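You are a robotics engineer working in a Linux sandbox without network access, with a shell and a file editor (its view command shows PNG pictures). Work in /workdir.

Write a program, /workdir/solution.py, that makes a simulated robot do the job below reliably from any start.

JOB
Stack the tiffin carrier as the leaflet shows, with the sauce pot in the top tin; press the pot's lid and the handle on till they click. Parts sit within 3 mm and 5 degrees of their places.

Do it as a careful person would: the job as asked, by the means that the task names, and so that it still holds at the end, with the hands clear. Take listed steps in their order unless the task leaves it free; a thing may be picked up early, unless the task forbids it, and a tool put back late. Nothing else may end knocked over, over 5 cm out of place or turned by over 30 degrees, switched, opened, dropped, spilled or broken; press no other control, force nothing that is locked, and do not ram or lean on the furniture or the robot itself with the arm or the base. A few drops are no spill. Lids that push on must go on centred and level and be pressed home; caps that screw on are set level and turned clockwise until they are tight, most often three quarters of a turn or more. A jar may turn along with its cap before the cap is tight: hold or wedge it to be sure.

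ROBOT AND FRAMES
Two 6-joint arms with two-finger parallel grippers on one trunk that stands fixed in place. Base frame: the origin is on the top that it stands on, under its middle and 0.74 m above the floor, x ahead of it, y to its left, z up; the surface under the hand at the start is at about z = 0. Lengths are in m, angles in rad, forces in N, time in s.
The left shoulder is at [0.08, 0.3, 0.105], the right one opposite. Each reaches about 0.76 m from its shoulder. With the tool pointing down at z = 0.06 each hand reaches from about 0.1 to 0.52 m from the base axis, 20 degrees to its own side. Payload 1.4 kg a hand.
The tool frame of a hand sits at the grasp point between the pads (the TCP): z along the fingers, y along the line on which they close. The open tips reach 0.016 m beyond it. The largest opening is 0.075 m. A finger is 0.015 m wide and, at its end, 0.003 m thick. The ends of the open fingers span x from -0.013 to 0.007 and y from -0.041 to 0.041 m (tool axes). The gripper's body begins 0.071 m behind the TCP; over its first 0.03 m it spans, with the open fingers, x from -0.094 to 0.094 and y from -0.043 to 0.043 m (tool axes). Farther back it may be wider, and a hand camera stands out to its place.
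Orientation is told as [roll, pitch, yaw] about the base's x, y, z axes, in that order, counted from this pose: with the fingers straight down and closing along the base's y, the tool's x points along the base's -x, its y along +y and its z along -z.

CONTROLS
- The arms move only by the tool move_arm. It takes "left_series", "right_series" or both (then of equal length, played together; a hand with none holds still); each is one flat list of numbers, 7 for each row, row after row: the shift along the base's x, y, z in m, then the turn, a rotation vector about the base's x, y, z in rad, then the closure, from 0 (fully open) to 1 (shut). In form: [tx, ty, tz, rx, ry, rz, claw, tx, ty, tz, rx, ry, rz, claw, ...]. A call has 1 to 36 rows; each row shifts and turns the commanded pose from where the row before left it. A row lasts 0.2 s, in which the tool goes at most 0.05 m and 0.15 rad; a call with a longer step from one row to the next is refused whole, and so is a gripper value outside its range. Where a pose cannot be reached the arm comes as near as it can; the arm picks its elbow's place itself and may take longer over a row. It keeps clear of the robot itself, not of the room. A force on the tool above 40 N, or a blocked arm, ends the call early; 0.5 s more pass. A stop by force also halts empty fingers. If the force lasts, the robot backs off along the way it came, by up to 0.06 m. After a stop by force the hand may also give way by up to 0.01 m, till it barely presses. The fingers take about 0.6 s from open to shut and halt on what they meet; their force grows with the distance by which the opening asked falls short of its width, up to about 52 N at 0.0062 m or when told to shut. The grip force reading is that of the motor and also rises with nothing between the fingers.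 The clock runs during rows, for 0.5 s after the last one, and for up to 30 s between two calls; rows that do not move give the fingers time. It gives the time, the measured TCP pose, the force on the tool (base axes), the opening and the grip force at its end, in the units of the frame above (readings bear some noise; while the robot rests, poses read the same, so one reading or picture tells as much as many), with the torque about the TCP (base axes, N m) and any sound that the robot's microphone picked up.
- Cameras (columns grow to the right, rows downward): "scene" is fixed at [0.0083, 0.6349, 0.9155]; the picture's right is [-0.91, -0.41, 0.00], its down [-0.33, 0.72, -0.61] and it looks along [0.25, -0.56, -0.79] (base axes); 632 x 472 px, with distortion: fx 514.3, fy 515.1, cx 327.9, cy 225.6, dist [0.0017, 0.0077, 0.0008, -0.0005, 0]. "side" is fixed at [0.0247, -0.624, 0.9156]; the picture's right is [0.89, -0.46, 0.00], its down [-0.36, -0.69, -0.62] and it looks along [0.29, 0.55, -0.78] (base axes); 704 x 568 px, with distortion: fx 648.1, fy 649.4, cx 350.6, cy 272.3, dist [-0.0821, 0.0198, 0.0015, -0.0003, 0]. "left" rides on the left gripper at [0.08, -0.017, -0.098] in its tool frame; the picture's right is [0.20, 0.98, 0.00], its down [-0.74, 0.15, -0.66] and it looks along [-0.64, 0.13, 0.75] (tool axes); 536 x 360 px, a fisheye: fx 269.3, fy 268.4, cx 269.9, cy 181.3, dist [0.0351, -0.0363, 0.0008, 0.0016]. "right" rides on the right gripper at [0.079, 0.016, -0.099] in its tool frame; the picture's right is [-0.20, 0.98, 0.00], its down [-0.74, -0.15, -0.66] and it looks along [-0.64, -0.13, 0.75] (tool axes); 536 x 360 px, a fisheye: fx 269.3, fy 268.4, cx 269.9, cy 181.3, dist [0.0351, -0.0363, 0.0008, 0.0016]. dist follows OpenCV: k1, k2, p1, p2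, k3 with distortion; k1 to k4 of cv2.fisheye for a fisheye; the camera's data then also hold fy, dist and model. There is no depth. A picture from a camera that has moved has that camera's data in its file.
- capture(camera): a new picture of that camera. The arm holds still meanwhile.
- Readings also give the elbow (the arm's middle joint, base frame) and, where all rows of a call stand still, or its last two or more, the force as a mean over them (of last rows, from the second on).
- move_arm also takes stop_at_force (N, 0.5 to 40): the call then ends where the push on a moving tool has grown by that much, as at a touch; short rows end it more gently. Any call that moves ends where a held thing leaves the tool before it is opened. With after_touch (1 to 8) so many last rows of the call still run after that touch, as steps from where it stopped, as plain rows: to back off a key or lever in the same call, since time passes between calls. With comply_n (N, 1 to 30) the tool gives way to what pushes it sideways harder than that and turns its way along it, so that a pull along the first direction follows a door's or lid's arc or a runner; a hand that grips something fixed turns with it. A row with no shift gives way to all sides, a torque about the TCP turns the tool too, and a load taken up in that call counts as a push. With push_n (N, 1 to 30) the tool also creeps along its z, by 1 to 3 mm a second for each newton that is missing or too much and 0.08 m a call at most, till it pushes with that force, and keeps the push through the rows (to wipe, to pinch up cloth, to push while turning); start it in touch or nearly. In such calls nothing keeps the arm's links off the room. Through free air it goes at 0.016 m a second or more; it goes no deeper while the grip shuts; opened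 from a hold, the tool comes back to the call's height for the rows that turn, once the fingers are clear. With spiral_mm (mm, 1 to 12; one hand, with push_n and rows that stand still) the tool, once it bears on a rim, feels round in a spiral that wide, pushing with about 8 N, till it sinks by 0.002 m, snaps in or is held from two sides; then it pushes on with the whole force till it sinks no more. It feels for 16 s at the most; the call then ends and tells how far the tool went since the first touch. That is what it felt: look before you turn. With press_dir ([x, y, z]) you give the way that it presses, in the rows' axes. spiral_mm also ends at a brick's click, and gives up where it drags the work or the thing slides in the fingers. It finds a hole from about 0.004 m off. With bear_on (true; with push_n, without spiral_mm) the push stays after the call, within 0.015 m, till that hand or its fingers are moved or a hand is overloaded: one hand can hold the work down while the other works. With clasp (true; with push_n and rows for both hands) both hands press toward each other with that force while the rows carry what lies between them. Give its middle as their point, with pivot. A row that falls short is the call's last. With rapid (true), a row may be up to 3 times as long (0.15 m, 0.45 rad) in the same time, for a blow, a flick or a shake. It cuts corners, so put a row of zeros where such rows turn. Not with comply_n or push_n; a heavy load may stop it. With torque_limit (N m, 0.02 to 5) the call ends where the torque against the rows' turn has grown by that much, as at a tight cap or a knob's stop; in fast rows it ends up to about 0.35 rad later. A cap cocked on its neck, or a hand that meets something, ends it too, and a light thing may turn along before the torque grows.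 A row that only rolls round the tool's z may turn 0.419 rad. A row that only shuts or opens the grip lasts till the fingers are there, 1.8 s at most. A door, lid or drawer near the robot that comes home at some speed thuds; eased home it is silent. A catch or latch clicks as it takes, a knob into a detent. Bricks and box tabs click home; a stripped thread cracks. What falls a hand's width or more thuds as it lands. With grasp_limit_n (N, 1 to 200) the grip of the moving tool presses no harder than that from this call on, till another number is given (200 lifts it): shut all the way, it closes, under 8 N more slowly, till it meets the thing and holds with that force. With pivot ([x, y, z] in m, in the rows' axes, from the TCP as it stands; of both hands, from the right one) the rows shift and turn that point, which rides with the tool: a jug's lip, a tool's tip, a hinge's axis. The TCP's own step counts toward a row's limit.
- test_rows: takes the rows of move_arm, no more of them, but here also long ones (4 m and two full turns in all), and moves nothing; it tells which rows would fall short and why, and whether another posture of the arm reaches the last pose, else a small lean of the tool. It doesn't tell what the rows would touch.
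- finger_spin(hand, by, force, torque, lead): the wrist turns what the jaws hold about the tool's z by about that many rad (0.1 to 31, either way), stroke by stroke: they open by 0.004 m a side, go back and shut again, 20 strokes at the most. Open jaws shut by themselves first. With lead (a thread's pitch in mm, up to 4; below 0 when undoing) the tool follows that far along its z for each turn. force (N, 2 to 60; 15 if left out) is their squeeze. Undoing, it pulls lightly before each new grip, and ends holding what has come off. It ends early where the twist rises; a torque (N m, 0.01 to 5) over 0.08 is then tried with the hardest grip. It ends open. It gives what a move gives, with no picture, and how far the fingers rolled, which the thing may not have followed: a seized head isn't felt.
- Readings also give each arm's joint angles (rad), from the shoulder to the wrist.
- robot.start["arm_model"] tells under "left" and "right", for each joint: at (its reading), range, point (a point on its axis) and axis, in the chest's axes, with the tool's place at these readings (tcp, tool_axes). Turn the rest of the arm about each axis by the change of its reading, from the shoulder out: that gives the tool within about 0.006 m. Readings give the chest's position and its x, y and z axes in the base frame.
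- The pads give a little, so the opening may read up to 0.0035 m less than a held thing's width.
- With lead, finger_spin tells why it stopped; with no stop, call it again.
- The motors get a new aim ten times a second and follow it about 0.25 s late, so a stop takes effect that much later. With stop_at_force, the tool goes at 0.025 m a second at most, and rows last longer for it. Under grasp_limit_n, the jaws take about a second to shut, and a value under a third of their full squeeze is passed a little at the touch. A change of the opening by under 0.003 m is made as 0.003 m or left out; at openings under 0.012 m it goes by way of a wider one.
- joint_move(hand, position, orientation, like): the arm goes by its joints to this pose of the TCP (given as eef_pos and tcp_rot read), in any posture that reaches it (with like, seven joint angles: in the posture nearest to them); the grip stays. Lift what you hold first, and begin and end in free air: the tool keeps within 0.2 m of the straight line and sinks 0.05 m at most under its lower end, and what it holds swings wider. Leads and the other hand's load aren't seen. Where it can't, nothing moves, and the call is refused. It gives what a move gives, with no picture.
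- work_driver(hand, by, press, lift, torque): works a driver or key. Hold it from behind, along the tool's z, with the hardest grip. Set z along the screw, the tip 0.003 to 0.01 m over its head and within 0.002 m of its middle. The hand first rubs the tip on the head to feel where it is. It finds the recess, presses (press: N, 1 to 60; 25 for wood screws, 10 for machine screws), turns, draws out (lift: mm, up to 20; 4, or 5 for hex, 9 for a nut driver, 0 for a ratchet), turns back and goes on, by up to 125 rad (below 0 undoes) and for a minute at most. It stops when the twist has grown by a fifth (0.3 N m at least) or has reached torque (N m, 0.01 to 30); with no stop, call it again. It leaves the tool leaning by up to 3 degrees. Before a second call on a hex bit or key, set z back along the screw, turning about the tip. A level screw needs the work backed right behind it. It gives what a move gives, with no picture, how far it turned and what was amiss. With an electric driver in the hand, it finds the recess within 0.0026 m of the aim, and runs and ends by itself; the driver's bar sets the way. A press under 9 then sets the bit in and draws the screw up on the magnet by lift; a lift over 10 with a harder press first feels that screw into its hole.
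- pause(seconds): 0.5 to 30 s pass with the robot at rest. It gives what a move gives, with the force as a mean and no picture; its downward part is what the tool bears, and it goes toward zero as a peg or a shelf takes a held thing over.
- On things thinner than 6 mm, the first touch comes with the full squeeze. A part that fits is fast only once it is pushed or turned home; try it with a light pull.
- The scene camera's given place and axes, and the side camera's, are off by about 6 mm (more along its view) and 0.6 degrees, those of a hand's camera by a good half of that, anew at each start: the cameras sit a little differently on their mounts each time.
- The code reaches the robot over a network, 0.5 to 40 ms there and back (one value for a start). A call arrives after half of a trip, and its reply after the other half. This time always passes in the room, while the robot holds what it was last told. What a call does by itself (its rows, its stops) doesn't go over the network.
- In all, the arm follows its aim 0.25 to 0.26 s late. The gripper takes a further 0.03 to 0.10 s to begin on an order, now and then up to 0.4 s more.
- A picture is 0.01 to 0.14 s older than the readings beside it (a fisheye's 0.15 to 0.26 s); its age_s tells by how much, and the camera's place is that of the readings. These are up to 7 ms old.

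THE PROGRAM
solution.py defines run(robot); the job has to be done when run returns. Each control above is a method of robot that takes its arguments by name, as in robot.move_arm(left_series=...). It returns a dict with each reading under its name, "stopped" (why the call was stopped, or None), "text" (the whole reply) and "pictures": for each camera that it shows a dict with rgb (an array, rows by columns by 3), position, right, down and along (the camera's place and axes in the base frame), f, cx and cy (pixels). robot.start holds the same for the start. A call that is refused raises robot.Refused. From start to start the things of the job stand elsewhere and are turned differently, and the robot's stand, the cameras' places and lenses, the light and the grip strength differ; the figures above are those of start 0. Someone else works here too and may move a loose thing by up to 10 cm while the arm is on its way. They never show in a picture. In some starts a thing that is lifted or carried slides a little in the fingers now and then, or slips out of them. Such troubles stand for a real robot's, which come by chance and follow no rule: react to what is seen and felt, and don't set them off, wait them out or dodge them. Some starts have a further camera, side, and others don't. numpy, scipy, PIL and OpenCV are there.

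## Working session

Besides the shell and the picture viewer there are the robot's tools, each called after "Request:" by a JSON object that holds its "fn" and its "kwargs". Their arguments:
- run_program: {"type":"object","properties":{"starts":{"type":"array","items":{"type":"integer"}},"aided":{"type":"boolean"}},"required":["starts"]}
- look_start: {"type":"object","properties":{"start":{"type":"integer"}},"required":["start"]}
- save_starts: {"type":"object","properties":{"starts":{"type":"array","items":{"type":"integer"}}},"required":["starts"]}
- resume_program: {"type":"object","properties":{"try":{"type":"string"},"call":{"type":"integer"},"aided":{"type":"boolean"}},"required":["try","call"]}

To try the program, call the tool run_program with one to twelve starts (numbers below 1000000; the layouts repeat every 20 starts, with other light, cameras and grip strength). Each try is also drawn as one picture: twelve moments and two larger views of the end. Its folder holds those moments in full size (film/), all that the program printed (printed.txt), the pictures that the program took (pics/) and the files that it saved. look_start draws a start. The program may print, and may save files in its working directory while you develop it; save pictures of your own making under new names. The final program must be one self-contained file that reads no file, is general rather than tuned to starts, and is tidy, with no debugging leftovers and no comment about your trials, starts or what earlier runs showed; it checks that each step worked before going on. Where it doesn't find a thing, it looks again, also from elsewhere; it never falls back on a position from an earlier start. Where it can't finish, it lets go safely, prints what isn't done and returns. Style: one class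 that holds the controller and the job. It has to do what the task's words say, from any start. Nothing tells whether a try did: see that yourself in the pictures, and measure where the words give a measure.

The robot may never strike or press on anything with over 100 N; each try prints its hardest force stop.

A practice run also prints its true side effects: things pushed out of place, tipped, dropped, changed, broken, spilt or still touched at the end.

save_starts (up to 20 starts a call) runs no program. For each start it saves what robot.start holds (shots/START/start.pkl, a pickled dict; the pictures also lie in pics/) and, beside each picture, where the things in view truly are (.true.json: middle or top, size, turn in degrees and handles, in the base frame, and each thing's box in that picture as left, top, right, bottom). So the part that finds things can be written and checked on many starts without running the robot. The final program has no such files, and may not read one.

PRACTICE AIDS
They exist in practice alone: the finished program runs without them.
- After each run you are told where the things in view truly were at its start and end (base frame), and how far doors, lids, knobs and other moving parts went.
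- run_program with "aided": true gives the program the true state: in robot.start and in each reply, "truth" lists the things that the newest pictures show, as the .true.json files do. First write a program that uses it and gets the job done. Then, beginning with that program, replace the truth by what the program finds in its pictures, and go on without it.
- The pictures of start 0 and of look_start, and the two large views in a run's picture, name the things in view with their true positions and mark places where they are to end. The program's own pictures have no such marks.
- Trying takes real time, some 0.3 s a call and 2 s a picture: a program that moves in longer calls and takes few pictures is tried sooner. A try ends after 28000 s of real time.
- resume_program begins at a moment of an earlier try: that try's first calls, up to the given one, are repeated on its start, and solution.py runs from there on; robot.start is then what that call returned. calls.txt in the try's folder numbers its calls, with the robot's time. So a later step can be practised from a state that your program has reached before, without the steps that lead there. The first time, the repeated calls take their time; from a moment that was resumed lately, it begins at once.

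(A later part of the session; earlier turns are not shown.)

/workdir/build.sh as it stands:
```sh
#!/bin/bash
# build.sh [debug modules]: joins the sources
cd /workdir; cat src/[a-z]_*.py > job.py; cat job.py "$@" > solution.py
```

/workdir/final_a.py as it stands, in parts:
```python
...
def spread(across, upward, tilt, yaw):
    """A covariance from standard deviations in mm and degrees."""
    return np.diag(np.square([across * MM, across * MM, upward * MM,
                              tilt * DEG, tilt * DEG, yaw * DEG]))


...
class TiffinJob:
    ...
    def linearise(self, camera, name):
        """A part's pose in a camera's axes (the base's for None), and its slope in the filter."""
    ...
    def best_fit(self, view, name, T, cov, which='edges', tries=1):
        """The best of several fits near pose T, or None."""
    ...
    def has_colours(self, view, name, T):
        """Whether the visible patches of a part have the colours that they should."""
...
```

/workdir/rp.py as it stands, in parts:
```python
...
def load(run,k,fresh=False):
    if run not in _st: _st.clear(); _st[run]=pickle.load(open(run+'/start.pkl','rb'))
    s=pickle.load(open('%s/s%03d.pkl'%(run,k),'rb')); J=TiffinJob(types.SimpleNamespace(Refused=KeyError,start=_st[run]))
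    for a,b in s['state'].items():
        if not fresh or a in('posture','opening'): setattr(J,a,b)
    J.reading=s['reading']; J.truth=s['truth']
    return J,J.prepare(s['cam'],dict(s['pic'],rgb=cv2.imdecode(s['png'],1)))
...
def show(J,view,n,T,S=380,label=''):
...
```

```bash
cd /workdir && cat src/c_find.py src/d_plan.py
```

```text
    # ------------------------------------------------------------ finding things

    def resting_poses(self, name):
        """The ways a part can lie on the top, about the spot where its colour or disc is."""
        if name == 'handle':
            lying = shift([0, -48 * MM, 13 * MM]) @ spin('x', -95 * DEG)
            return [(np.eye(4), np.pi), (lying, 2 * np.pi)]
        if name == 'pot' == self.next_part() and self.setbacks:
            return [(np.eye(4), 0), (shift([0, 13 * MM, 23 * MM]) @ spin('x', 98 * DEG), 2 * np.pi),
                    (shift(UP * 27 * MM) @ spin('x', np.pi), 0)]
        if name == 'lid' == self.next_part() and self.setbacks:
            return [(np.eye(4), 0), (shift([0, 7 * MM, 24.5 * MM]) @ spin('x', 90 * DEG), np.pi)]
        return [(np.eye(4), SHAPES[name].get('turn', 0))]

    def ring_score(self, view, middles, radii, cue):
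        """For each middle, the mean edge strength along level circles round it."""
        back, score = inv(self.camera(view['camera'])).astype(np.float32), np.zeros(len(middles))
        for out, radius in zip(circle(24), itertools.cycle(radii)):
            uv, ahead = [pixels(view, placed(back, (middles + radius * MM * out + way).astype(np.float32)))
                         for way in (0, MM * np.cross(UP, out))]
            way = np.round(np.arctan2(*(ahead - uv).T[::-1]) * 8 / np.pi).astype(int) + 4
            inside = in_picture(view, uv)
            u, v = np.where(inside[:, None], uv + 0.5, 0).astype(int).T
            score += inside * self.edge_map(view, cue, 2)[way % 16, v, u]
        return score / 24 / 255

    def colour_score(self, view, name, rest, grid):
        """For each spot of the grid, how much of a part's colour is seen over it."""
        camera = self.camera(view['camera'])
        if name == 'frame':
            return in_picture(view, pixels(view, placed(inv(camera), grid))) * 1.0
        if name == 'pot' and toppled(name, rest):
            uv = pixels(view, placed(inv(camera), grid + 18 * MM * UP)).astype(np.float32)
            light = cv2.remap(view['channels'][..., 0], uv, None, cv2.INTER_LINEAR, borderMode=cv2.BORDER_REPLICATE)
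            board = in_picture(view, uv) & (np.abs(grid[..., 0] - self.part('frame')[0, 3] + 0.03) < 0.1)
            light = (light / np.median(np.append(light[board], 1)) - 1.1).clip(0, 0.3)
            light *= self.painted(view, 'white', uv)
            return 5 * np.subtract(*[cv2.GaussianBlur(light, (0, 0), size * MM / GRID) for size in (14, 24)])
        paint, patch = next(iter(SHAPES[name]['patches'].items()))
        middle = placed(rest, patch).mean(0)
        spots = grid + unit((camera[:3, 3] - grid) * [1, 1, 0]) * middle[0] + middle[2] * UP
        hits = self.painted(view, paint, pixels(view, placed(inv(camera), spots)))
        size = {'pot': 8, 'lid': 12, 'handle': 12}.get(name, 20) * MM
        score = cv2.GaussianBlur(hits.astype(np.float32), (0, 0), size / GRID)
        return score * (score >= 0.1)

    def likely_spots(self, view, name, rest, count):
        """Places on the top where the picture hints at the part, the best first."""
        xs, ys = np.arange(0.08, 0.68, GRID), np.arange(-0.58, 0.66, GRID)
        grid = np.stack(np.meshgrid(xs, ys, [BOARD], indexing='ij'), -1)[:, :, 0]
        score, eye = self.colour_score(view, name, rest, grid), self.camera(view['camera'])[:3, 3]
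        for other in self.known():
            if other not in (name, 'leaflet', 'frame') and other not in self.holder:
                keep_off = 0.05 if other in TINS + ('cover',) else 0.02
                score[np.linalg.norm((grid - self.part(other)[:3, 3])[..., :2], axis=2) < keep_off] = 0
        if view['camera'] in SIDE:
            score[np.linalg.norm(grid - eye, axis=2) > 0.7] = 0
        if 'leaflet' in self.value:
            score[score > 0] *= ~self.hidden_by('leaflet', self.part('leaflet'), eye, grid[score > 0] + 0.02 * UP, 0)
        middles, least = grid[score > 0], 0.1
        if name == 'frame':
            score[score > 0] = (self.ring_score(view, middles + 3 * MM * UP, [56], 'any')
                                - 1.5 * self.ring_score(view, middles + 3 * MM * UP, [38, 18, 30], 'any'))
            least = 0.03
        elif name in TINS + ('cover',):
            height, radius, cue = (6, 55, 'cream') if name == 'cover' else (43, 55.4, 'dark on ' + name)
            rim = self.ring_score(view, middles + height * MM * UP, [radius], cue)
            score[score > 0] = score[score > 0] ** 0.3 * rim
            least = 0.04
        found = []
        while len(found) < count and score.max() > least:
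            found.append(grid[np.unravel_index(score.argmax(), score.shape)])
            score[np.linalg.norm(grid - found[-1], axis=2) < 0.03] = 0
        return found

    def camera_doubt(self, camera, name, T):
        """How unsure the camera's own pose leaves a part that is truly at T."""
        kept = dict(self.value), self.cov.copy(), dict(self.index)
        self.believe(name, T, np.zeros((6, 6)))
        slope = self.linearise(camera, name)[1]
        cov = slope @ self.cov @ slope.T
        self.value, self.cov, self.index = kept
        return cov

    def best_turn(self, view, name, T, which, span, blur, about=np.eye(4)):
        """Turns a part about the z axis of another frame in it till its edges match best."""
        options = T @ about @ spin('z', np.arange(0, span, 6 * DEG)) @ inv(about)
        scores = []
        for option in options:
            seen = self.samples(view, name, option, which)
            scores.append(self.edge_score(view, seen, np.zeros((1, 6)), blur)[0] * seen['share'] ** 0.2)
        return options[np.argmax(scores)]

    def fit_at(self, view, name, spot, rest, span):
        """Fits a part that the picture shows at a spot of the top, turned any way."""
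        back = inv(self.camera(view['camera']))
        T = back @ shift(spot)
        tilt = {'pot': 11, 'lid': 9, 'frame': 0.3, 'handle': 3}.get(name, 4)
        wide = self.camera_doubt(view['camera'], name, shift(spot)) + spread(60, 3, tilt, 5 if name == 'handle' else 1)
        across = np.linalg.svd(inv(T)[None, :3, 3])[2][1:] @ np.eye(3, 6)
        wide = inv(inv(wide) + across.T @ across / ((7 if name in TINS else 5) * MM) ** 2)
        near, unturned = spread(1.5, 1.5, 2, 4), spread(0, 0, 0, 30)
        if name == 'handle':
            T = self.best_turn(view, name, T @ rest, 'edges', span, 3, inv(rest))
            turn = np.kron(np.eye(2), (inv(T) @ back)[:3, :3])
            return self.best_fit(view, name, T, turn @ wide @ turn.T + spread(2, 2, 2, 2), tries=4)
        if toppled(name, rest):
            starts = T @ spin('z', np.arange(0.1, span + 0.2, 20 * DEG)) @ rest
            fits = [self.best_fit(view, name, start, spread(8, 8, 6, 1), tries=2) for start in starts]
            fits = [fit for fit in fits if fit and fit['support'] > 0.78]
            return max(fits, key=lambda fit: fit['support'], default=None)
        if 'body' not in SHAPES[name]:
            return self.best_fit(view, name, T, wide, tries=8)
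        fit = self.best_fit(view, name, T, wide, 'body', 4)
        if not self.convincing(view, name, fit, 0.55):
            return None
        if name == 'frame':
            T = self.best_turn(view, name, back @ shift((inv(back) @ fit['pose'])[:3, 3]), 'marks', span, 3)
            turn = np.kron(np.eye(2), (inv(T) @ back)[:3, :3])
            near = turn @ inv(inv(wide + unturned) + fit['weight'].T @ fit['weight'] / 16) @ turn.T
            near[5, :] = near[:, 5] = 0
            return self.best_fit(view, name, T, near + spread(1, 1, 1, 4), tries=4)
        return self.best_fit(view, name, self.best_turn(view, name, fit['pose'], 'marks', span, 1), near)

    def fits_on_stack(self, view, name):
        """Fits of a part that may have come to rest in or over its place."""
        place = inv(self.camera(view['camera'])) @ self.place_of(name)[0]
        heights = range(0, STEPS[name]['entry'], 16) if self.setbacks else []
        cov = spread(3 if name in TINS else 9, 7, 5, 2)
        return [self.best_fit(view, name, place @ shift(UP * height * MM), cov, tries=2) for height in heights]

    def detect(self, view, name):
        """Looks for a part anywhere on the top; where the picture only hints at it, that is noted."""
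        eye, fits = self.camera(view['camera'])[:3, 3], []
        for rest, span in self.resting_poses(name):
            spots = self.likely_spots(view, name, rest, 3)
            self.hints[name] += spots[:2]
            for spot in spots:
                if np.linalg.norm(spot - eye) < FARTHEST[name] + 0.04:
                    fits.append(self.fit_at(view, name, spot, rest, span))
                    if self.proven(view, name, fits[-1]):
                        break
        if name == self.next_part() and 'frame' in self.value:
            fits += self.fits_on_stack(view, name)
        fits = [fit for fit in fits if self.proven(view, name, fit)]
        if not fits:
            return None
        fit = max(fits, key=lambda f: f['support'])
        self.adopt(view, name, fit)
        return fit

    def adopt(self, view, name, fit):
        """Starts the belief about a part from one fit."""
        T = self.camera(view['camera']) @ fit['pose']
        self.believe(name, T, spread(40, 40, 15, 15))
        if tilt_of(T) < 30 * DEG and T[2, 3] < 0.035:
            level = shift(T[:3, 3] * [1, 1, 0] + UP * (5 * MM if name == 'leaflet' else BOARD)) @ spin('z', yaw_of(T))
            height, tilt = {'frame': (0.3, 0.1), 'leaflet': (2, 0.5)}.get(name, (4, 10))
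            self.fuse(None, name, level, np.diag([0, 0, 1 / (height * MM), 1 / (tilt * DEG), 1 / (tilt * DEG), 0])[2:5])
        self.fuse(view['camera'], name, fit['measured'], fit['weight'] * (0.1 if name == 'leaflet' else 1))
        self.check_face(view, name)
        self.hints[name], self.misses[name] = [], 0

    def detect_leaflet(self, view):
        """Looks for the leaflet's stand, which the arms have to keep off, behind the frame."""
        back, frame = inv(self.camera(view['camera'])), self.part('frame')[:3, 3]
        fits = []
        for dx, dy in itertools.product((0.11, 0.16), (-0.08, 0, 0.08)):
            T = shift([frame[0] + dx, frame[1] + dy, 5 * MM])
            wide = self.camera_doubt(view['camera'], 'leaflet', T) + spread(22, 2, 0.5, 4)
            fit = self.best_fit(view, 'leaflet', back @ T, wide, tries=2)
            if self.proven(view, 'leaflet', fit):
                fits.append(fit)
        if fits:
            self.adopt(view, 'leaflet', max(fits, key=lambda f: f['support']))
            self.hints = {name: [] for name in SHAPES}
        return bool(fits)

    # ------------------------------------------------------------ planning

    @contextlib.contextmanager
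    def imagine(self, postures):
        """Lets the arms stand in other postures for a while, in thought only."""
        real = self.posture
        self.posture = {**real, **postures}
        try:
            yield
        finally:
            self.posture = real

    def held(self, hand):
        return next((name for name, holder in self.holder.items() if holder == hand), None)

    def arm_balls(self, hand, q, gap=None):
        """Balls (x, y, z, radius) that cover an arm, the gripper's first."""
        gap = self.gap(hand) if gap is None else gap
        links = self.root_error(hand) @ np.array(arm_links(hand, q + self.value[hand, 'joints']))
        groups = zip(links[[3, 0, 1, 2]], [hand_balls(hand, gap)] + LINK_BALLS)
        return np.concatenate([np.concatenate([placed(T, b[:, :3]), np.broadcast_to(
            b[:, 3:], T.shape[:-2] + (len(b), 1))], -1) for T, b in groups], -2)

    def loaded_balls(self, hand, q):
        """Balls that cover an arm and what it holds."""
        balls, name = self.arm_balls(hand, q), self.held(hand)
        if name is None:
            return balls
        skin = placed(self.tool(hand, q) @ self.value[name], SHAPES[name]['skin'])
        return np.concatenate([balls, np.concatenate([skin, 0 * skin[..., :1]], -1)], -2)

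    def part_distance(self, name, points):
        """How far points are from a part, as far as that is under a hand's width."""
        shape, local = SHAPES[name], placed(inv(self.part(name)), points)
        distance = np.full(points.shape[:-1], 0.2)
        near = np.abs(local).max(-1) < {'leaflet': 1, 'frame': 0.32}.get(name, 0.18)
        local = local[near]
        outside = np.min([depth_outside(planes, local) for planes in shape.get('bulk', shape['solids'])], 0)
        if 'hollow' in shape:
            radius, _, floor = np.array(shape['hollow']) * MM
            outside = np.maximum(outside, np.minimum(radius - np.hypot(*local.T[:2]), local[:, 2] - floor))
        distance[near] = outside
        return distance

    def clearance(self, hand, balls, ignore=(), floor=BOARD, crowd=()):
        """For each posture's balls, the least distance to the parts, the room and the robot."""
        points, radii = balls[..., :3], balls[..., 3]
        height = points[..., 2] - floor
        if ignore:
            height[:, BLADE_BALLS] = 1
        rooms = np.min([height] + [depth_outside(planes, points) + 0.02 * (radii > 0.044) for planes in FIXTURES], 0)
        rooms[:, HAND_BALLS:HAND_BALLS + 2] = 1
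        rooms = [rooms] + [self.part_distance(name, points) for name in self.known()
                           if name not in ignore and name not in self.holder]
        if 'frame' in self.value:
            rooms.append(np.maximum(0.56 - np.abs(points[..., 1] - self.part('frame')[1, 3]), points[..., 2] - 0.08))
        if 'frame' not in self.value or 'leaflet' not in self.value:
            front = self.part('frame')[0, 3] + 0.12 if 'frame' in self.value else 0
            rooms.append(np.maximum(depth_outside(TALL_THINGS, points), front - points[..., 0]))
        room = np.delete(np.min(rooms, 0) - radii, HAND_BALLS, 1).min(-1)
        others = np.vstack([self.loaded_balls(OTHER[hand], self.posture[OTHER[hand]]), *crowd]
                           + [[*arm_root(OTHER[hand])[:2], 0.04, 0.06]])
        room = np.minimum(room, self.ball_gaps(balls, others) - 0.008)
        own_base = np.broadcast_to([*arm_root(hand)[:2], 0.04, 0.06], (len(balls), 1, 4))
        own = np.concatenate([balls[:, HAND_BALLS:HAND_BALLS + 8], own_base], 1)
        front = np.delete(balls, np.arange(HAND_BALLS, HAND_BALLS + sum(map(len, LINK_BALLS))), 1)
        return np.minimum(room, self.ball_gaps(front, own))

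    def ball_gaps(self, first, second):
        """For each set of balls in first, its least distance to the second balls."""
        if len(first) > 40:
            second = np.broadcast_to(second, (len(first),) + second.shape[-2:])
            return np.concatenate([self.ball_gaps(first[i:i + 40], second[i:i + 40]) for i in range(0, len(first), 40)])
        first, second = first.astype(np.float32), np.swapaxes(second, -1, -2).astype(np.float32)
        a, b = first[..., :3], second[..., :3, :]
        squares = np.square(a).sum(-1, keepdims=True) + np.square(b).sum(-2, keepdims=True) - 2 * a @ b
        return (np.sqrt(np.abs(squares)) - first[..., 3:] - second[..., 3:, :]).min((-1, -2))

    def leg(self, hand, start, end, level):
        """Postures from start to end: by the joints, or with the tool on a straight line."""
        t = np.linspace(0, 1, 2 + int(travel_of(end - start) / 0.012))[:, None]
        if not level:
            return start + t * (end - start)
        first = self.tool(hand, start)
        return self.joints_to(hand, moved(first, t * gap_between(first, self.tool(hand, end))))

    def route(self, hand, goal, level):
        """A clear way to a posture as a list of legs, or None; a level one keeps the load upright."""
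        ends = np.array([self.posture[hand], goal])
        end_room = self.clearance(hand, self.loaded_balls(hand, ends), floor=0.05) - 2 * MM
        end_tools, least_room = self.tool(hand, ends), min(0.11, *joint_room(ends)) - 0.02

        def advance(start, end):
            """How far an arm gets on the way between two postures, and whether that is all of it."""
            q = self.leg(hand, start, end, level)
            away = np.linalg.norm(self.tool(hand, q)[:, None, :3, 3] - end_tools[:, :3, 3], axis=2)
            needed = np.minimum((end_room + 8 * margin * away).min(1), margin)
            clear = (joint_room(q) > least_room) & (np.abs(np.diff(q, axis=0, prepend=q[:1])).max(1) < 0.25)
            clear &= self.clearance(hand, self.loaded_balls(hand, q), floor=0.05) > needed
            return (end, True) if clear.all() else (q[max(clear.argmin() - 2, 0)], False)

        def via(scatter):
            t, noise = self.random.uniform(-0.3, 1.3, 1).clip(0, 1), self.random.normal(size=6) * scatter
            if not level:
                return ends[0] + t * (ends[1] - ends[0]) + noise * [0.4, 0.4, 0.4, 0.5, 0.5, 0.6]
            step = t * gap_between(*end_tools[::-1]) * [1, 1, 1, 0, 0, 1] + noise * [0.1, 0.1, 0.06, 0, 0, 0.6]
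            return self.joints_to(hand, moved(end_tools[1], step))

        for margin in (0.025, 0.014, 0.005):
            way = self.connect(ends, advance, via)
            if way:
                return [self.leg(hand, start, end, level) for start, end in zip(way, way[1:])]
        return None

    @staticmethod
    def connect(ends, advance, via):
        """Grows a tree of clear moves from either end till they meet; gives the corners of the way."""
        trees = [[[ends[0]]], [[ends[1]]]]
        for turn in range(240):
            target = via(0.4 + turn / 160) if turn else ends[1]
            if turn and joint_room(target) < 0.1:
                continue
            for tree in trees[::(-1) ** turn]:
                branch = min(tree, key=lambda corners: travel_of(corners[-1] - target))
                target, met = advance(branch[-1], target)
                tree.append(branch + [target])
            if met:
                corners = trees[0][-1] + trees[1][-1][-2::-1]
                way = corners[:1]
                while len(corners) > 1:
                    skip = next((i for i in range(len(corners) - 1, 1, -1) if advance(corners[0], corners[i])[1]), 1)
                    corners = corners[skip:]
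                    way.append(corners[0])
                return way
        return None

    def vantages(self, hand, spot, sight, distances, elevations, crowd=()):
        """Postures from which a hand's camera sees a spot, the best first. The function sight
        tells, for an arm that is imagined there, how good the view is."""
        draw, count = self.random.uniform, 30000
        camera = (shift(spot) @ spin('z', draw(0, 2 * np.pi, count))
                  @ spin('y', (90 + draw(*elevations, count)) * DEG) @ shift(-UP * draw(*distances, (count, 1)))
                  @ spin('z', draw(0, 2 * np.pi, count)) @ spin('y', draw(-25, 25, count) * DEG)
                  @ spin('x', -draw(8, 22, count) * DEG))
        q = self.joints_to(hand, camera @ inv(self.camera_on_tool(hand)))
        q, rest = q[:0], q[joint_room(q) > 0.12]
        while len(rest) and len(q) < 100:
            some, rest = rest[:500], rest[500:]
            room = self.clearance(hand, self.loaded_balls(hand, some), floor=0.05, crowd=crowd)
            q = np.vstack([q, some[room > 0.03]])
        effort = travel_of(q - self.posture[hand]) + 0.5 * travel_of(q - PARK)
        scored = []
        for i in np.argsort(effort)[:60]:
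            with self.imagine({hand: q[i]}):
                scored.append((sight() - 0.15 * effort[i], i))
        return [q[i] for _, i in sorted(scored, reverse=True)]

    def share_seen(self, camera, name):
        view = dict(self.lenses[camera], camera=camera)
        return self.samples(view, name, inv(self.camera(camera)) @ self.part(name))['share']

    def place_of(self, name):
        """Where a part belongs, turned in each of the ways that fit."""
        step = STEPS[name]
        below = self.part(step['on'])
        level = shift(placed(below, UP[None] * step['height'] * MM)[0]) @ spin('z', yaw_of(self.part('frame')))
        return level @ like_turns(name)

    def way_in(self, name, place):
        """A part's poses before the rods, over its place, and on down into it."""
        across = self.part('frame')[:3, 1]
        hover = STEPS[name]['hover'] * MM * UP
        offsets = [hover + 4 * MM * UP - 0.06 * across * np.sign(across[0])] + [hover * t for t in np.linspace(1, 0, 5)]
        return np.array([shift(offset) @ place for offset in offsets])

    def backed_off(self, name, tool, by):
        """Tool poses from which open fingers can go straight to a grasp, or leave it."""
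        return tool @ shift(-UP * by) if name == 'handle' else shift(UP * by) @ tool

    def ease(self, hand, name, tools, finger_room):
        """How easily an arm goes through rows of tool poses: 1 is with room to spare, under 0 not at all."""
        q = self.joints_to(hand, tools)
        ease = np.interp(joint_room(q).min(0), [-3, 0, 0.1, 0.3], [-20, 0, 0.6, 1])
        able = ease > 0
        if able.any():
            with self.imagine({OTHER[hand]: PARK}):
                balls = self.arm_balls(hand, q[:, able].reshape(-1, 6), (STEPS[name]['width'] + finger_room) * MM)
                room = self.clearance(hand, balls, ignore=(name,)).reshape(len(q), -1).min(0)
            ease[able] = np.minimum(ease[able], (room + 2 * MM) / 0.014 - 0.4 * (1 - ease[able]))
        return ease - 0.03 * np.abs(q[-1, ..., 3:]).sum(-1)

    def ease_of_taking(self, hand, name, part, grasps):
        """For each like turn of a part that lies at this pose and each grasp, the ease and the tool's pose."""
        tools = part @ like_turns(name)[:, None] @ grasps
        ease = self.ease(hand, name, np.array([shift(UP * 0.05) @ tools, self.backed_off(name, tools, 0.045),
                                               self.backed_off(name, tools, 0.02), tools]), TAKING_ROOM)
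        if name not in TINS:
            ease = np.minimum(ease, 2.5 - np.abs(tools[..., 2, 1]) / np.sin(15 * DEG))
            ease -= 0.5 * np.abs(tools[..., 2, 1])
        return ease, tools

    def ease_of_placing(self, hand, name, grasps):
        """For each like turn of a part's place and each grasp, the ease of setting it in."""
        tools = self.way_in(name, self.place_of(name))[:, :, None] @ grasps
        ease = self.ease(hand, name, np.concatenate([self.backed_off(name, tools[-1:], 0.022), tools]), LEAVING_ROOM)
        if 'click' in STEPS[name]:
            q = self.joints_to(hand, tools[-1])
            pressing = q + lead_for(hand, q, HARDEST_PRESS * np.eye(6)[2])
            ease = np.minimum(ease, 0.4 + joint_room(pressing) / 0.2)
        return ease

    def choose_grasp(self, name, part):
        """The ease, the hand and the tool's pose on the part that suit both taking it from this
        pose and placing it; where nothing suits both, those that suit taking it."""
        options, fallen = [], toppled(name, part)
        grasps = (RIGHTING if fallen else STEPS)[name]['grasps']
        for hand in SIDE:
            taking, tools = self.ease_of_taking(hand, name, part, grasps)
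            placing = 0.3 * tilt_of(grasps) - 1 if fallen else self.ease_of_placing(hand, name, grasps).max(0)
            both = np.minimum(taking, placing)
            merit = both + 0.1 * (taking + placing) - 0.3 * grasps[:, 2, 2] * (name != 'handle')
            alone = taking.clip(None, 0.3) + 0.3 * tilt_of(grasps) if fallen else taking - tools[..., 2, 2]
            merit = np.where(both > 0.1, merit, alone - 10)
            merit += self.random.normal(size=merit.shape) * 0.03 * min(self.setbacks, 3)
            best = np.unravel_index(merit.argmax(), merit.shape)
            options.append((merit[best], taking[best], both[best], hand, inv(part) @ tools[best]))
        return max(options, key=lambda option: option[0])[1:]
```

```bash
cd /workdir && cat src/e_move.py src/f_look.py; cat dbg.py x1.py x6.py; cat lg.sh
```

```text
    # ------------------------------------------------------------ moving

    def note(self, reply):
        """Takes in the readings of a reply."""
        self.reading, self.at_rest = reply, True
        if any(sound in str(reply.get('heard')) for sound in ('click', 'snap')):
            self.clicked.add(self.next_part())
        for hand in SIDE:
            q = self.read_joints(hand)
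            travel = travel_of(q - self.posture[hand])
            self.posture[hand] = q
            if travel > 0.3 * MM:
                self.age_play(hand, travel)
                self.at_rest = False

    def settle(self):
        """Waits till the arms have come to rest."""
        for _ in range(8):
            if not self.at_rest:
                self.note(self.robot.pause(seconds=0.5))

    def send(self, hand, steps, **options):
        """Plays rows of shifts and turns; tells whether all of them ran."""
        rows = np.column_stack([steps, np.full(len(steps), 1 - self.opening[hand] / OPEN)])
        for first in range(0, len(rows), 36):
            self.note(self.robot.move_arm(**{hand + '_series': rows[first:first + 36].ravel().tolist()}, **options))
            if self.reading['stopped'] or 'out of reach' in self.reading['text']:
                return False
        return True

    def follow(self, hand, legs, pace, **options):
        """Moves along legs of postures by so much a row, easing into and out of each."""
        steps = []
        for q in legs:
            along = np.concatenate([[0], np.cumsum(travel_of(np.diff(q, axis=0)) + 1e-9)])
            turn = np.linalg.norm(gap_between(*tool_at(hand, np.array([q[:-1], q[1:]])))[:, 3:], axis=1).sum()
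            count = int(max(along[-1] / pace, turn / (4 * pace))) + 1
            speeds = np.array([0.5] + [1] * count + [0.5, 0.2]) if count > 1 else np.ones(1)
            marks = np.concatenate([[0], np.cumsum(speeds)]) * along[-1] / speeds.sum()
            tools = tool_at(hand, np.stack([np.interp(marks, along, joint) for joint in q.T], 1))
            for step in gap_between(tools[:-1], tools[1:]):
                pieces = int(max(np.linalg.norm(step[:3]) / 0.045, np.linalg.norm(step[3:]) / 0.14)) + 1
                steps += [step / pieces] * pieces
            steps.append(np.zeros(6))
        ran = self.send(hand, np.array(steps), **options)
        self.settle()
        return ran

    def travel(self, hand, goal):
        """Takes an arm to a posture through free air. Its load is kept level; only if there is
        no such way, and nothing can spill, it may swing."""
        for _ in range(4):
            if travel_of(goal - self.posture[hand]) < 0.02:
                return
            name = self.held(hand)
            legs = name and self.route(hand, goal, True)
            if not legs and (name not in TINS + ('pot',) or tilt_of(self.part(name)) > 30 * DEG):
                legs = self.route(hand, goal, False)
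            if not legs:
                raise Trouble(f'the {hand} arm finds no clear way')
            self.follow(hand, legs, 0.016 if name else 0.025)
            self.check_hold(hand)
        raise Trouble(f'the {hand} arm does not get where it should')

    def glide(self, hand, target, pace=0.008, **options):
        """Moves the tool on a straight line to a true pose."""
        q = self.leg(hand, self.posture[hand], self.joints_to(hand, target), True)
        q[0] = self.posture[hand]
        return self.follow(hand, [q], pace, **options)

    def wrench(self, hand):
        force = self.reading.get(hand + '_mean force', self.reading[hand + '_force'])
        return np.concatenate([force, self.reading[hand + '_torque']])

    def creep(self, hand, target, within, firmness=8):
        """Glides to a pose and makes up for what the soft joints leave out. Gives False if
        something holds the tool back with more than firmness."""
        free = self.wrench(hand)
        for _ in range(5):
            miss = gap_between(self.tool(hand), target)
            if np.linalg.norm(miss[:3]) < within and np.linalg.norm(miss[3:]) < within / 0.07:
                break
            self.glide(hand, target, stop_at_force=2 * firmness)
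            self.check_hold(hand)
            force = self.wrench(hand)[:3]
            if min(np.linalg.norm(force - free[:3]), np.linalg.norm(force)) > firmness:
                self.relieve(hand, self.posture[hand], free)
                return False
        return True

    def relieve(self, hand, aim, free):
        """Takes back the joints' aims till the tool barely presses on what it has met."""
        for _ in range(4):
            felt = self.wrench(hand) - free
            if np.linalg.norm(felt[:3]) < 3.5:
                return
            last, aim = aim, aim - 0.8 * lead_for(hand, self.posture[hand], felt)
            self.follow(hand, [self.leg(hand, last, aim, False)], 0.012)

    def touch_down(self, hand, steps):
        """Lowers the tool little by little till what it holds stands on something."""
        free = self.wrench(hand)[2]
        for _ in range(steps):
            self.glide(hand, shift(-3 * MM * UP) @ self.tool(hand))
            if self.wrench(hand)[2] - free > 2.5:
                return

    def press(self, hand, name):
        """Pushes straight down through the middle of a part, harder step by step, till it clicks.
        The joints' aims are led so that no force goes sideways."""
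        aim, height = self.posture[hand], self.tool(hand)[2, 3]
        free, felt = self.wrench(hand), np.zeros(6)
        push = np.concatenate([UP, np.cross((self.part(name) - self.tool(hand))[:3, 3], UP)])
        for force in np.linspace(0, HARDEST_PRESS, 9)[1:]:
            if name in self.clicked or height - self.tool(hand)[2, 3] > 0.02:
                break
            last, aim = aim, aim + lead_for(hand, self.posture[hand], force * push - felt)
            if not self.follow(hand, [self.leg(hand, last, aim, False)], 0.006):
                break
            felt = force * push + (self.wrench(hand) - free - force * push) * (0.7 if force > 8 else 0)
        self.relieve(hand, aim, free)

    def set_fingers(self, hand, opening, **options):
        self.opening[hand] = opening
        self.send(hand, np.zeros((3, 6)), **options)
        self.settle()

    def park(self, hand):
        if not self.held(hand):
            self.travel(hand, PARK)

    # ------------------------------------------------------------ looking

    def slack(self, name):
        """How far a part may have moved unnoticed."""
        if name in self.holder:
            return spread(4, 4, 5, 5)
        if name in self.done:
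            return spread(1.5, 1, 1.5, 2)
        return spread(3, 0.2, 0.1, 3) if name == 'frame' else spread(4, 2, 3, 4)

    def look(self, camera, names):
        """Takes a picture and measures these parts in it, the nearest first; gives view and fits."""
        view, fits = self.snap(camera), {}
        eye = self.camera(camera)[:3, 3]
        names = [name for name in names if name in self.value and name != 'leaflet' and camera in SIDE]
        names.sort(key=lambda n: np.linalg.norm(self.part(n)[:3, 3] - eye) + 0.1 * (n in ('frame', 'handle')))
        for name in names:
            fits[name] = self.track(view, name, self.slack(name))
        return view, fits

    def scan(self, camera, wanted=None):
        """Measures all known parts in a new picture and looks for those that are missing."""
        view, fits = self.look(camera, self.known())
        for name in PROOF:
            lost = fits.get(name) is False or (name == wanted and not fits.get(name))
            if fits.get(name):
                self.misses[name] = 0
            elif name == 'leaflet':
                fits[name] = name in self.value or ('frame' in self.value and self.detect_leaflet(view))
            elif (lost or name not in self.value) and name not in self.holder and name not in self.done:
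                self.misses[name] += lost
                fits[name] = self.detect(view, name)
                if self.misses[name] > 1 and not (name == 'frame' and self.done):
                    self.value.pop(name, None)
        return fits

    def go_and_see(self, hand, spot, sight, distances, elevations, crowd=()):
        """Takes a hand's camera to the best vantage on a spot that it can get to."""
        if self.opening[hand] != OPEN:
            self.set_fingers(hand, OPEN)
        for posture in self.vantages(hand, spot, sight, distances, elevations, crowd)[:3]:
            with contextlib.suppress(Trouble):
                self.travel(hand, posture)
                return
        raise Trouble(f'the {hand} camera finds no vantage')

    def overlook(self, hand, spot, radius, wanted=None):
        """Looks at the ground round a spot from a new side."""
        ring = np.vstack([spot + UP * height + circle(12) * radius * share
                          for share, height in ((0.4, 0.03), (1, 0), (1, 0.05))])
        if wanted in ('frame', 'leaflet'):
            ring = np.vstack([ring, ring + UP * 0.2])
        last = self.camera(hand)[:3, 3]

        def sight():
            eye = self.camera(hand)[:3, 3]
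            return (self.in_sight(hand, ring, wanted).mean() - 0.5 * (np.linalg.norm(eye - last) < 0.07)
                    - 0.7 * np.linalg.norm(eye - spot))

        self.park(OTHER[hand])
        self.go_and_see(hand, ring.mean(0), sight, (0.14 + radius, 0.24 + radius), (35, 62))
        return self.scan(hand, wanted)

    def spot_to_try(self, name):
        """Where to look for a part: where it was, where pictures hinted at it, or anywhere."""
        radius = 0.04 if name in ('pot', 'lid') else 0.08
        if name in self.value:
            return self.part(name)[:3, 3], radius
        if name == 'leaflet':
            return self.part('frame')[:3, 3] + [0.2, 0, 0], 0.22
        middle = self.part('frame')[1, 3] if 'frame' in self.value else 0.05
        taken = [self.part(other)[:3, 3] for other in self.known() if other != 'leaflet']
        hints = np.array([hint for hint in self.hints[name] if abs(hint[1] - middle) < 0.54
                          and all(np.linalg.norm(hint - spot) > 0.06 for spot in taken)])
        if not len(hints):
            return self.random.uniform([0.22, middle - 0.44, 0], [0.5, middle + 0.44, 0]), 0.13
        close = np.linalg.norm(hints[:, None] - hints, axis=2) < 0.06
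        close = close[close.sum(1).argmax()]
        self.hints[name] = list(hints[~close])
        return hints[close].mean(0), radius + 0.01

    def find(self, name, attempts=16):
        """Gets a good look at a part, searching for it if need be."""
        for attempt in range(attempts):
            if attempt % 4 == 2 or not (attempt or self.hints[name] or name in self.value):
                self.scan_from_afar()
                if name == 'leaflet' and name in self.value:
                    return
            spot, radius = self.spot_to_try(name)
            hand = 'left' if spot[1] > 0.15 * (attempt > 0) * (-1) ** attempt else 'right'
            with contextlib.suppress(Trouble):
                if self.overlook(OTHER[hand] if self.held(hand) else hand, spot, radius, name).get(name):
                    return
        raise Trouble(f'the {name} part is not to be found')

    def scan_from_afar(self):
        """Draws the free arms back and scans the pictures of the fixed cameras."""
        for hand in SIDE:
            with contextlib.suppress(Trouble):
                self.park(hand)
        for camera in self.lenses:
            if camera not in SIDE:
                self.scan(camera)

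    def survey(self):
        """Draws the arms back and looks for all the parts."""
        for hand in SIDE:
            self.follow(hand, [self.leg(hand, self.posture[hand], PARK, False)], 0.025)
        self.scan_from_afar()
        for hand in SIDE:
            for x, y in ((0.42, 0.33), (0.34, 0.08)):
                with contextlib.suppress(Trouble):
                    self.overlook(hand, np.array([x, y * SIDE[hand], 0]), 0.15)
        if 'frame' not in self.value:
            self.find('frame')
        for hand in SIDE:
            self.tie_to_frame(hand)
        for name in ('leaflet', *STEPS):
            if name not in self.value:
                with contextlib.suppress(Trouble):
                    self.find(name, 5)

    def tie_to_frame(self, hand):
        """Shows the frame to a hand's camera, which calibrates that arm for work at the stack."""
        for _ in range(4):
            if 'frame' not in self.value:
                self.find('frame')
            with contextlib.suppress(Trouble):
                if self.overlook(hand, self.part('frame')[:3, 3], 0.08, 'frame').get('frame'):
                    return


import pickle, time
NAMES={'green':'green tiffin tin','yellow':'yellow tiffin tin','blue':'blue tiffin tin','pink':'pink tiffin tin','pot':'white sauce pot','lid':'red pot lid','cover':'cream tiffin cover','handle':'tiffin handle','frame':'tiffin frame','leaflet':'tiffin carrier leaflet'}
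MID={'pot':13.5,'lid':8,'cover':14,'handle':28.5,'frame':104.5}
class Spy:
    def __init__(s,robot,job): s.r=robot; s.job=job; s.start=robot.start; s.Refused=robot.Refused; s.n=0
    def __getattr__(s,k):
        def call(**kw):
            r=getattr(s.r,k)(**kw); s.n+=1
            for t in r.get('truth') or []: s.job.truth[t['name']]=dict(t,at=s.n)
            extra={a:b for a,b in r.items() if not a.startswith(('left_','right_','chest','text','truth','pictures','time')) and b is not None and 'joints allow' not in a and a not in ('taken','head pan, tilt','stops so far')}
            if extra: s.job.log('   !',k,extra)
            return r
        return call
class Dbg(TiffinJob):
    def __init__(s,robot):
        s.truth={}; s.f=open('log.txt','w'); s.k=0; s.t0=time.time(); s.views=[]
        super().__init__(Spy(robot,s)); pickle.dump(robot.start,open('start.pkl','wb'))
    def log(s,*a):
        print('[%d|%.0f]'%(s.robot.n,time.time()-s.t0),*a,file=s.f,flush=True)
    def err(s,n):
        t=s.truth.get(NAMES[n])
        if not t or n not in s.value: return ''
        T=s.part(n); c=placed(T,np.array([[96.5,0,128] if n=='leaflet' else [0,0,MID.get(n,22.5)]])*MM)[0]
        e=((c-t['centre'])*1e3).round(1); y=(yaw_of(T)/DEG-t['yaw']+90+(90 if n=='leaflet' else 0))%180-90
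        return 'e%s%s t%.0f/%d%s'%(e,' y%.1f'%y if 'turn' in SHAPES[n] else '',tilt_of(T)/DEG,t['tilt'],'' if t['at']==s.robot.n else ' (old)')
    def true(s,n):
        t=s.truth.get(NAMES[n]); return t and (t['centre'],t['yaw'],t['tilt'],t.get('foot_top_z'))
    def flush(s):
        if s.views:
            view,k,marks=s.views.pop(); S=2
            im=cv2.resize(view['rgb'],None,fx=S,fy=S,interpolation=cv2.INTER_CUBIC)
            for n,uv in marks.items():
                for u in uv:
                    x,y=((u+.5)*S).astype(int); im[max(y-1,0):y+1,max(x-1,0):x+1]=(0,255,0) if n!='green' else (255,0,255)
            cv2.imwrite('o%03d.jpg'%k,im[...,::-1])
    def mark(s,view,n):
        if n in s.value and s.views:
            T=inv(s.camera(view['camera']))@s.part(n); s.views[-1][2][n]=s.samples(view,n,T)['uv']
    def snap(s,cam):
        s.flush(); v=super().snap(cam); s.k+=1; s.views.append((v,s.k,{})); s.log('PIC',s.k,cam)
        pickle.dump(dict(cam=cam,png=cv2.imencode('.png',v['rgb'])[1],pic={k:x for k,x in v.items() if k not in('rgb','channels','maps','chroma','slopes')},truth=s.truth,
            state={k:getattr(s,k) for k in ('value','index','cov','holder','posture','opening','done')},call=s.robot.n,reading={k:x for k,x in s.reading.items() if k not in ('pictures','truth')}),open('s%03d.pkl'%s.k,'wb'))
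        return v
    def surprise(s,*a):
        r=super().surprise(*a); s.sur=max(s.sur,r); return r
    def track(s,view,n,*a,**k):
        s.sur=0
        f=super().track(view,n,*a,**k)
        if f is not None: s.mark(view,n); s.log('    ',n,'sup %.2f m%.2f sh %.2f sur %.0f'%(f['support'],f['marks'],f['share'],s.sur) if f else 'FAIL',s.err(n))
        return f
    def adopt(s,view,n,f):
        super().adopt(view,n,f); s.mark(view,n); s.log('     NEW',n,'sup %.2f sh %.2f'%(f['support'],f['share']),s.err(n))
    def find(s,n,*a,**k): s.log('FIND',n); return super().find(n,*a,**k)
    def route(s,h,g,l):
        t=time.process_time(); r=super().route(h,g,l); s.log('route',h,r and len(r),'%.1fs'%(time.process_time()-t)); return r
    def force(s,h): return np.round(s.reading[h+'_force'],1)
def mm(step): return np.concatenate([step[:3]/MM,step[3:]/DEG]).round(1)
class X(Dbg):
    def off_place(s,n,h=0.):
        r=super().off_place(n,h); t=s.true(n); s.log('  off %s h%.0f: %.1f %.1f t%.1f'%(n,h/MM,r[0]/MM,r[1]/MM,r[2]/DEG),*[s.force(x) for x in s.holder.values()],t and t[:3],(s.true('frame') or [])[:2]); return r
    def choose_grasp(s,n,p):
        r=super().choose_grasp(n,p); s.log('GRASP',n,r[2],'take %.2f both %.2f'%r[:2],'lean %.0f'%(np.arccos(-r[3][2,2])/DEG)); return r
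    def set_fingers(s,h,o,**k):
        super().set_fingers(h,o,**k)
        if o==0: s.log('  GAP %.4f force %.0f'%(s.gap(h),s.reading[h+'_finger_force']),s.force(h))
    def creep(s,h,t,w,*a,**k):
        n=s.robot.n; r=super().creep(h,t,w,*a,**k); s.log('  creep' if r else 'BLOCKED',s.robot.n-n,mm(gap_between(s.tool(h),t)),s.force(h)); return r
    def follow(s,h,l,p,**k):
        r=super().follow(h,l,p,**k)
        if getattr(s,'pressing',0): s.log('  push',s.wrench(h).round(1),(s.tool(h)[:3,3]/MM).round(1),l[0][-1].round(2),s.clicked)
        return r
    def press(s,h,p):
        s.pressing=1; r=super().press(h,p); s.pressing=0; s.log('PRESS',s.clicked); return r
    def post_observer(s,*a):
        r=super().post_observer(*a); s.log('OBS',r); return r
    def set_down(s,h): s.log('SETDOWN'); return super().set_down(h)
    def count_in(s,n): s.log('DONE',n,s.true(n)); return super().count_in(n)
    def try_to_stack(s,n):
        try: return super().try_to_stack(n)
        except s.mishaps as e: s.log('TROUBLE',repr(e)[8:]); raise
def run(robot):
    J=X(robot)
    try: J.work()
    finally:
        J.flush(); print(*[l.strip()[:90] for l in open('log.txt') if 'TROUBLE' in l or 'heard' in l or 'SETDOWN' in l][:14],sep='\n'); print(J.robot.n,'calls')
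class Done(Exception): pass
class Y(X):
    drops={'pot':2,'lid':4}
    def put(s,hand,name):
        if s.drops.get(name): s.drops[name]-=1; raise Done
        return super().put(hand,name)
    def state(s,name):
        s.robot.capture(camera='scene'); t=s.true(name); return t and (t[0],t[2])
    def tip(s,hand,name):
        draw,count=s.random,20000; grasp=inv(s.value[name])
        turn=pose(np.outer(draw.choice([-1,1],count)*draw.uniform(80,125,count),[0,0,0,*grasp[:3,1]])*DEG)
        spots=s.part('frame')[:3,3]+draw.uniform([-.12,-.35,.05],[.02,.35,.13],(count,3))
        poses=shift(spots)@spin('z',draw.uniform(0,2*np.pi,count))@turn
        low=spots*[1,1,0]+.02*UP
        room=np.min([s.part_distance(o,low) for o in s.known() if o!=name],0)
        poses=poses[room>.06]; tools=poses@grasp
        poses=poses[s.ease(hand,name,tools[None],27)>.5]
        if not len(poses): raise Trouble('no tipping spot')
        T=poses[np.argsort(-tilt_of(poses))[draw.integers(max(1,len(poses)//3))]]
        s.park(OTHER[hand]); q=s.joints_to(hand,T@grasp)
        legs=s.route(hand,q,True) or s.route(hand,q,False)
        if not legs: raise Trouble('no way to tip')
        s.follow(hand,legs,.016)
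        s.set_fingers(hand,OPEN); s.note(s.robot.pause(seconds=2))
        with contextlib.suppress(Trouble): s.check_hold(hand)
    def stack(s,name):
        s.setbacks=0; story=[]
        while s.setbacks<10:
            try:
                s.try_to_stack(name)
                if name in s.done:
                    if story: print(name,*story,'DONE',s.robot.n)
                    return
                story.append('set%s'%(s.state(name) or [0,'?'])[1])
            except Done:
                print(name,*story,'in hand',s.robot.n); story=[]; s.setbacks=0
                try: s.tip(s.holder[name],name); story.append('dropped%s'%(s.state(name),)); s.log('DROPPED',s.true(name))
                except Trouble as e: story.append('tip: %s'%e)
            except s.mishaps as e: story.append('[%s]'%str(e)[4:])
            s.setbacks+=1
        print(name,*story); raise Trouble('gave up')
def run(robot):
    J=Y(robot)
    try: J.work()
    finally: J.flush()
#!/bin/bash
# lg.sh run from to [part]: compact log between two call numbers
awk -v a=$2 -v b=$3 '{n=$0; sub(/^\[/,"",n); sub(/\|.*/,"",n); if(n+0>=a && n+0<=b) print}' runs/$1/log.txt | grep -E " ${4:-xxx} |PIC|FIND|TROUBLE|SETDOWN|GRASP|GAP|BLOCK|DONE|OBS|! move|off |${5:-xxxx}" | sed -E 's/\|[0-9]*\]/]/; s/  +/ /g' | cut -c1-${W:-150} | awk '{printf "%s%s", $0, (/PIC/? " " : "\n")}'
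```

```bash
cd /workdir && ls runs | tail -8; ls runs/032* | head -30; cat rp.py; cat rt.py; cat ed.py
```

```text
030_start514
030_start516
031_start503
031_start514
032_start503
032_start508
032_start514
032_start516
runs/032_start503:
calls.txt
film
film.png
log.txt
o001.jpg
o002.jpg
o003.jpg
o004.jpg
o005.jpg
o006.jpg
o007.jpg
o008.jpg
o009.jpg
o010.jpg
o011.jpg
o012.jpg
o013.jpg
o014.jpg
o015.jpg
o016.jpg
o017.jpg
o018.jpg
o019.jpg
o020.jpg
o021.jpg
o022.jpg
o023.jpg
o024.jpg
o025.jpg
import sys,pickle,types,glob,time,os
from job import *
import job
from otest import NAMES,MID,grid
_st={}
def load(run,k,fresh=False):
    if run not in _st: _st.clear(); _st[run]=pickle.load(open(run+'/start.pkl','rb'))
    s=pickle.load(open('%s/s%03d.pkl'%(run,k),'rb')); J=TiffinJob(types.SimpleNamespace(Refused=KeyError,start=_st[run]))
    for a,b in s['state'].items():
        if not fresh or a in('posture','opening'): setattr(J,a,b)
    J.reading=s['reading']; J.truth=s['truth']
    return J,J.prepare(s['cam'],dict(s['pic'],rgb=cv2.imdecode(s['png'],1)))
def wrong(J,view,n,fit):
    t=J.truth.get(NAMES[n]); T=J.camera(view['camera'])@fit['pose']
    c=placed(T,np.array([[96.5,0,128] if n=='leaflet' else [0,0,MID.get(n,22.5)]])*MM)[0]
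    e=np.linalg.norm(c-t['centre']); y=abs((yaw_of(T)/DEG-t['yaw']+90+(90 if n=='leaflet' else 0))%180-90)*('turn' in SHAPES[n])
    return e,y,abs(tilt_of(T)/DEG-t['tilt'])
def show(J,view,n,T,S=380,label=''):
    seen=J.samples(view,n,T); uv=seen['uv']
    m=J.match(view,seen,1.5); ok=(np.abs(m[0])<1)&(m[1]>0.014)&m[2]
    c=(uv.min(0)+uv.max(0))/2; r=np.ptp(uv,axis=0).max()/2*1.2+4; k=S/2/r
    im=cv2.warpAffine(view['rgb'],np.array([[k,0,S/2-k*c[0]],[0,k,S/2-k*c[1]]]),(S,S),flags=cv2.INTER_CUBIC)
    im=(255*(im/255.)**.75).astype(np.uint8)
    for u,o in zip((uv-c)*k+S/2,ok): cv2.circle(im,tuple(int(a) for a in u),1,(0,255,0) if o else (255,0,0),-1)
    cv2.putText(im,label,(2,12),0,.42,(255,255,0),1); return im
from ptest import *
rng=np.random.default_rng(int(sys.argv[2])); name=sys.argv[1]
H={'lid':16,'pot':27}[name]
for i in range(int(sys.argv[2]),20,2):
    J=load(i,rng); J.setbacks=1
    for n in STEPS:
        if n==name: break
        J.value[n]=J.place_of(n)[0]
    fr=J.part('frame')[:3,3]
    while 1:
        p=fr+rng.uniform([-.15,-.3,0],[.03,.3,0])
        if min(J.part_distance(o,p[None]+.01*UP)[0] for o in J.known() if o!=name)>.04: break
    J.value[name]=shift(p+UP*H*MM)@spin('x',np.pi); out=[np.round(p-fr,2)[:2]]
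    J.park=J.travel=lambda *a:None
    def put_down(hand,tool):
        T=tool@J.value[name]; J.holder.pop(name); J.value[name]=T; out.append('-> tilt %.0f'%(tilt_of(T)/DEG))
    J.put_down=put_down; t0=time.time()
    try:
        for k in range(3):
            if not toppled(name,J.part(name)): break
            e,b,h,g=J.choose_grasp(name,J.part(name)); tool=J.part(name)@g
            out.append('%s take %.2f lean %.0f'%(h,e,180-tilt_of(g)/DEG))
            J.posture[h]=J.joints_to(h,shift(UP*.055)@tool); J.value[name]=inv(g); J.holder[name]=h
            J.set_down(h); J.posture[h]=PARK.copy()
    except Trouble as e: out.append(str(e))
    print(i,*out,'%.0fs'%(time.time()-t0),flush=True)
def sub(f,a,b):
    f='src/'+f+'.py'; s=open(f).read(); assert s.count(a)==1,(f,a,s.count(a)); open(f,'w').write(s.replace(a,b))
def between(f,a,b,new):
    f='src/'+f+'.py'; s=open(f).read(); i=s.index(a); j=s.index(b,i) if b else len(s); open(f,'w').write(s[:i]+new+s[j:])
```

```bash
cd /workdir && for d in runs/032*; do echo $d; done; d=$(ls -d runs/032*516* | head -1); echo $d; grep -n -B6 "not seen in the hand" $d/log.txt | cut -c1-160 | head -60
```

```text
runs/032_start503
runs/032_start508
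runs/032_start514
runs/032_start516
runs/032_start516
858-[948|1669]   GAP 0.0474 force 51 [-0.2 -1.   0.1]
859-[951|1676] PIC 181 right
860-[951|1676]      lid FAIL e[-1.3  6.1 -0.1] t180/180
861-[951|1677]      lid FAIL e[-1.3  6.1 -0.1] t180/180
862-[955|1685]   creep 4 [ 0.2 -0.3 -0.2 -0.1  0.2 -0.1] [-0.2 -0.5  0.4]
863-[1001|1793]   creep 5 [ 0.3  0.2  0.2  0.5 -0.2  0.1] [ 0.3 -0.3 -0.4]
864:[1001|1793] TROUBLE 'the lid part is not seen in the hand')
--
927-[1061|1894]   GAP 0.0475 force 52 [-0.1  0.1 -0.5]
928-[1064|1901] PIC 192 right
929-[1064|1901]      lid FAIL e[-0.1  5.3 -0.6] t180/180
930-[1064|1901]      lid FAIL e[-0.1  5.3 -0.6] t180/180
931-[1068|1910]   creep 4 [ 0.4 -0.7  0.8  0.1 -0.1 -0.1] [ 0.  -1.  -0.6]
932-[1086|1943]   creep 5 [-0.6 -0.4 -1.   0.2 -0.1  0. ] [-0.5  0.5 -0.6]
933:[1086|1943] TROUBLE 'the lid part is not seen in the hand')
```

```bash
cd /workdir && ./build.sh && cp final_a.py solution.py && cat > t8.py <<'E'
from rp import *
run='runs/032_start516'; ims=[]
for k in (181,192):
    J,v=load(run,k); T,slope=J.linearise('right','lid')
    near=2*slope@J.cov@slope.T+spread(.7,.7,.7,.7)
    ims.append(show(J,v,'lid',T,label='belief %d'%k))
    for cov in (near,near+spread(8,8,14,14)):
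        f=J.best_fit(v,'lid',T,cov,tries=3)
        print(k,f and (f['support'],f['share'],f['length'],J.has_colours(v,'lid',f['pose'])))
    ims.append(show(J,v,'lid',f['pose'],label='fit %d'%k))
cv2.imwrite('v/a.png',np.hstack(ims)[...,::-1])
E
python3 t8.py; sed -n 845,866p runs/032_start516/log.txt | cut -c1-150; sed -n 960,1003p runs/032_start516/calls.txt | cut -c1-140 | head -30
```

```text
181 (np.float64(0.6560933812082723), np.float64(0.8089487526121828), np.float64(53.65459941257542), True)
181 (np.float64(0.5982301981974686), np.float64(0.8740589181639432), np.float64(50.30887270822247), False)
192 (np.float64(0.5433763140389788), np.float64(0.7375015608341607), np.float64(50.582440879938645), True)
192 (np.float64(0.6481585633716157), np.float64(0.7558319049508359), np.float64(50.635835627451925), False)
[931|1652]      frame sup 0.69 m0.60 sh 0.32 sur 21 e[-2.4  4.2 -0.4] y0.0 t0/0
[931|1652]      handle sup 0.67 m1.00 sh 0.51 sur 29 e[-8.5  4.6  3.9] y-3.0 t96/95
[931|1653]      cover sup 0.87 m1.00 sh 0.61 sur 1 e[-1.8  3.8  1. ] t0/0
[931|1654] GRASP lid right take 0.33 both -0.74 lean 130
[933|1656] route right 1 0.0s
[936|1659]   creep 0 [-0.8 -0.3  0.6  0.1  0.   0.2] [-0.5  0.2  0.2]
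[937|1659] PIC 179 right
[937|1660]      lid sup 0.97 m1.00 sh 1.00 sur 5 e[-1.2  5.2 -0.4] t180/180
[940|1662]   creep 3 [-0.1 -0.6 -0.4 -0.1  0.  -0.2] [-0.3  0.7 -1.1]
[941|1663] PIC 180 right
[941|1663]      lid sup 0.97 m1.00 sh 1.00 sur 2 e[-1.2  5.1 -0.3] t180/180
[941|1663]   creep 0 [-0.1 -1.  -0.1  0.1  0.  -0.2] [-0.3  0.7 -1.1]
[946|1666]   creep 5 [-0.4  0.3  0.3 -0.2  0.1  0.2] [-0.3  0.1 -0.1]
[948|1669]   GAP 0.0474 force 51 [-0.2 -1.   0.1]
[951|1676] PIC 181 right
[951|1676]      lid FAIL e[-1.3  6.1 -0.1] t180/180
[951|1677]      lid FAIL e[-1.3  6.1 -0.1] t180/180
[955|1685]   creep 4 [ 0.2 -0.3 -0.2 -0.1  0.2 -0.1] [-0.2 -0.5  0.4]
[1001|1793]   creep 5 [ 0.3  0.2  0.2  0.5 -0.2  0.1] [ 0.3 -0.3 -0.4]
[1001|1793] TROUBLE 'the lid part is not seen in the hand')
[1001|1793] FIND lid
[1003|1795] route right 1 0.0s
960 1672.0 s move_arm
961 1673.0 s pause
962 1674.0 s move_arm
963 1675.0 s pause
964 1676.0 s pause
965 1677.1 s pause
966 1678.1 s pause
967 1679.1 s pause
968 1680.2 s pause
969 1681.2 s pause
970 1682.2 s pause
971 1683.2 s move_arm
972 1684.2 s pause
973 1685.3 s pause
974 1686.3 s pause
975 1687.3 s pause
976 1688.4 s pause
977 1689.3 s move_arm
978 1690.3 s pause
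979 1691.4 s pause
980 1692.4 s pause
981 1693.5 s pause
982 1694.5 s pause
983 1695.5 s pause
984 1696.6 s pause
985 1697.6 s pause
986 1698.5 s move_arm
987 1699.6 s pause
988 1700.6 s pause
989 1701.6 s pause
```

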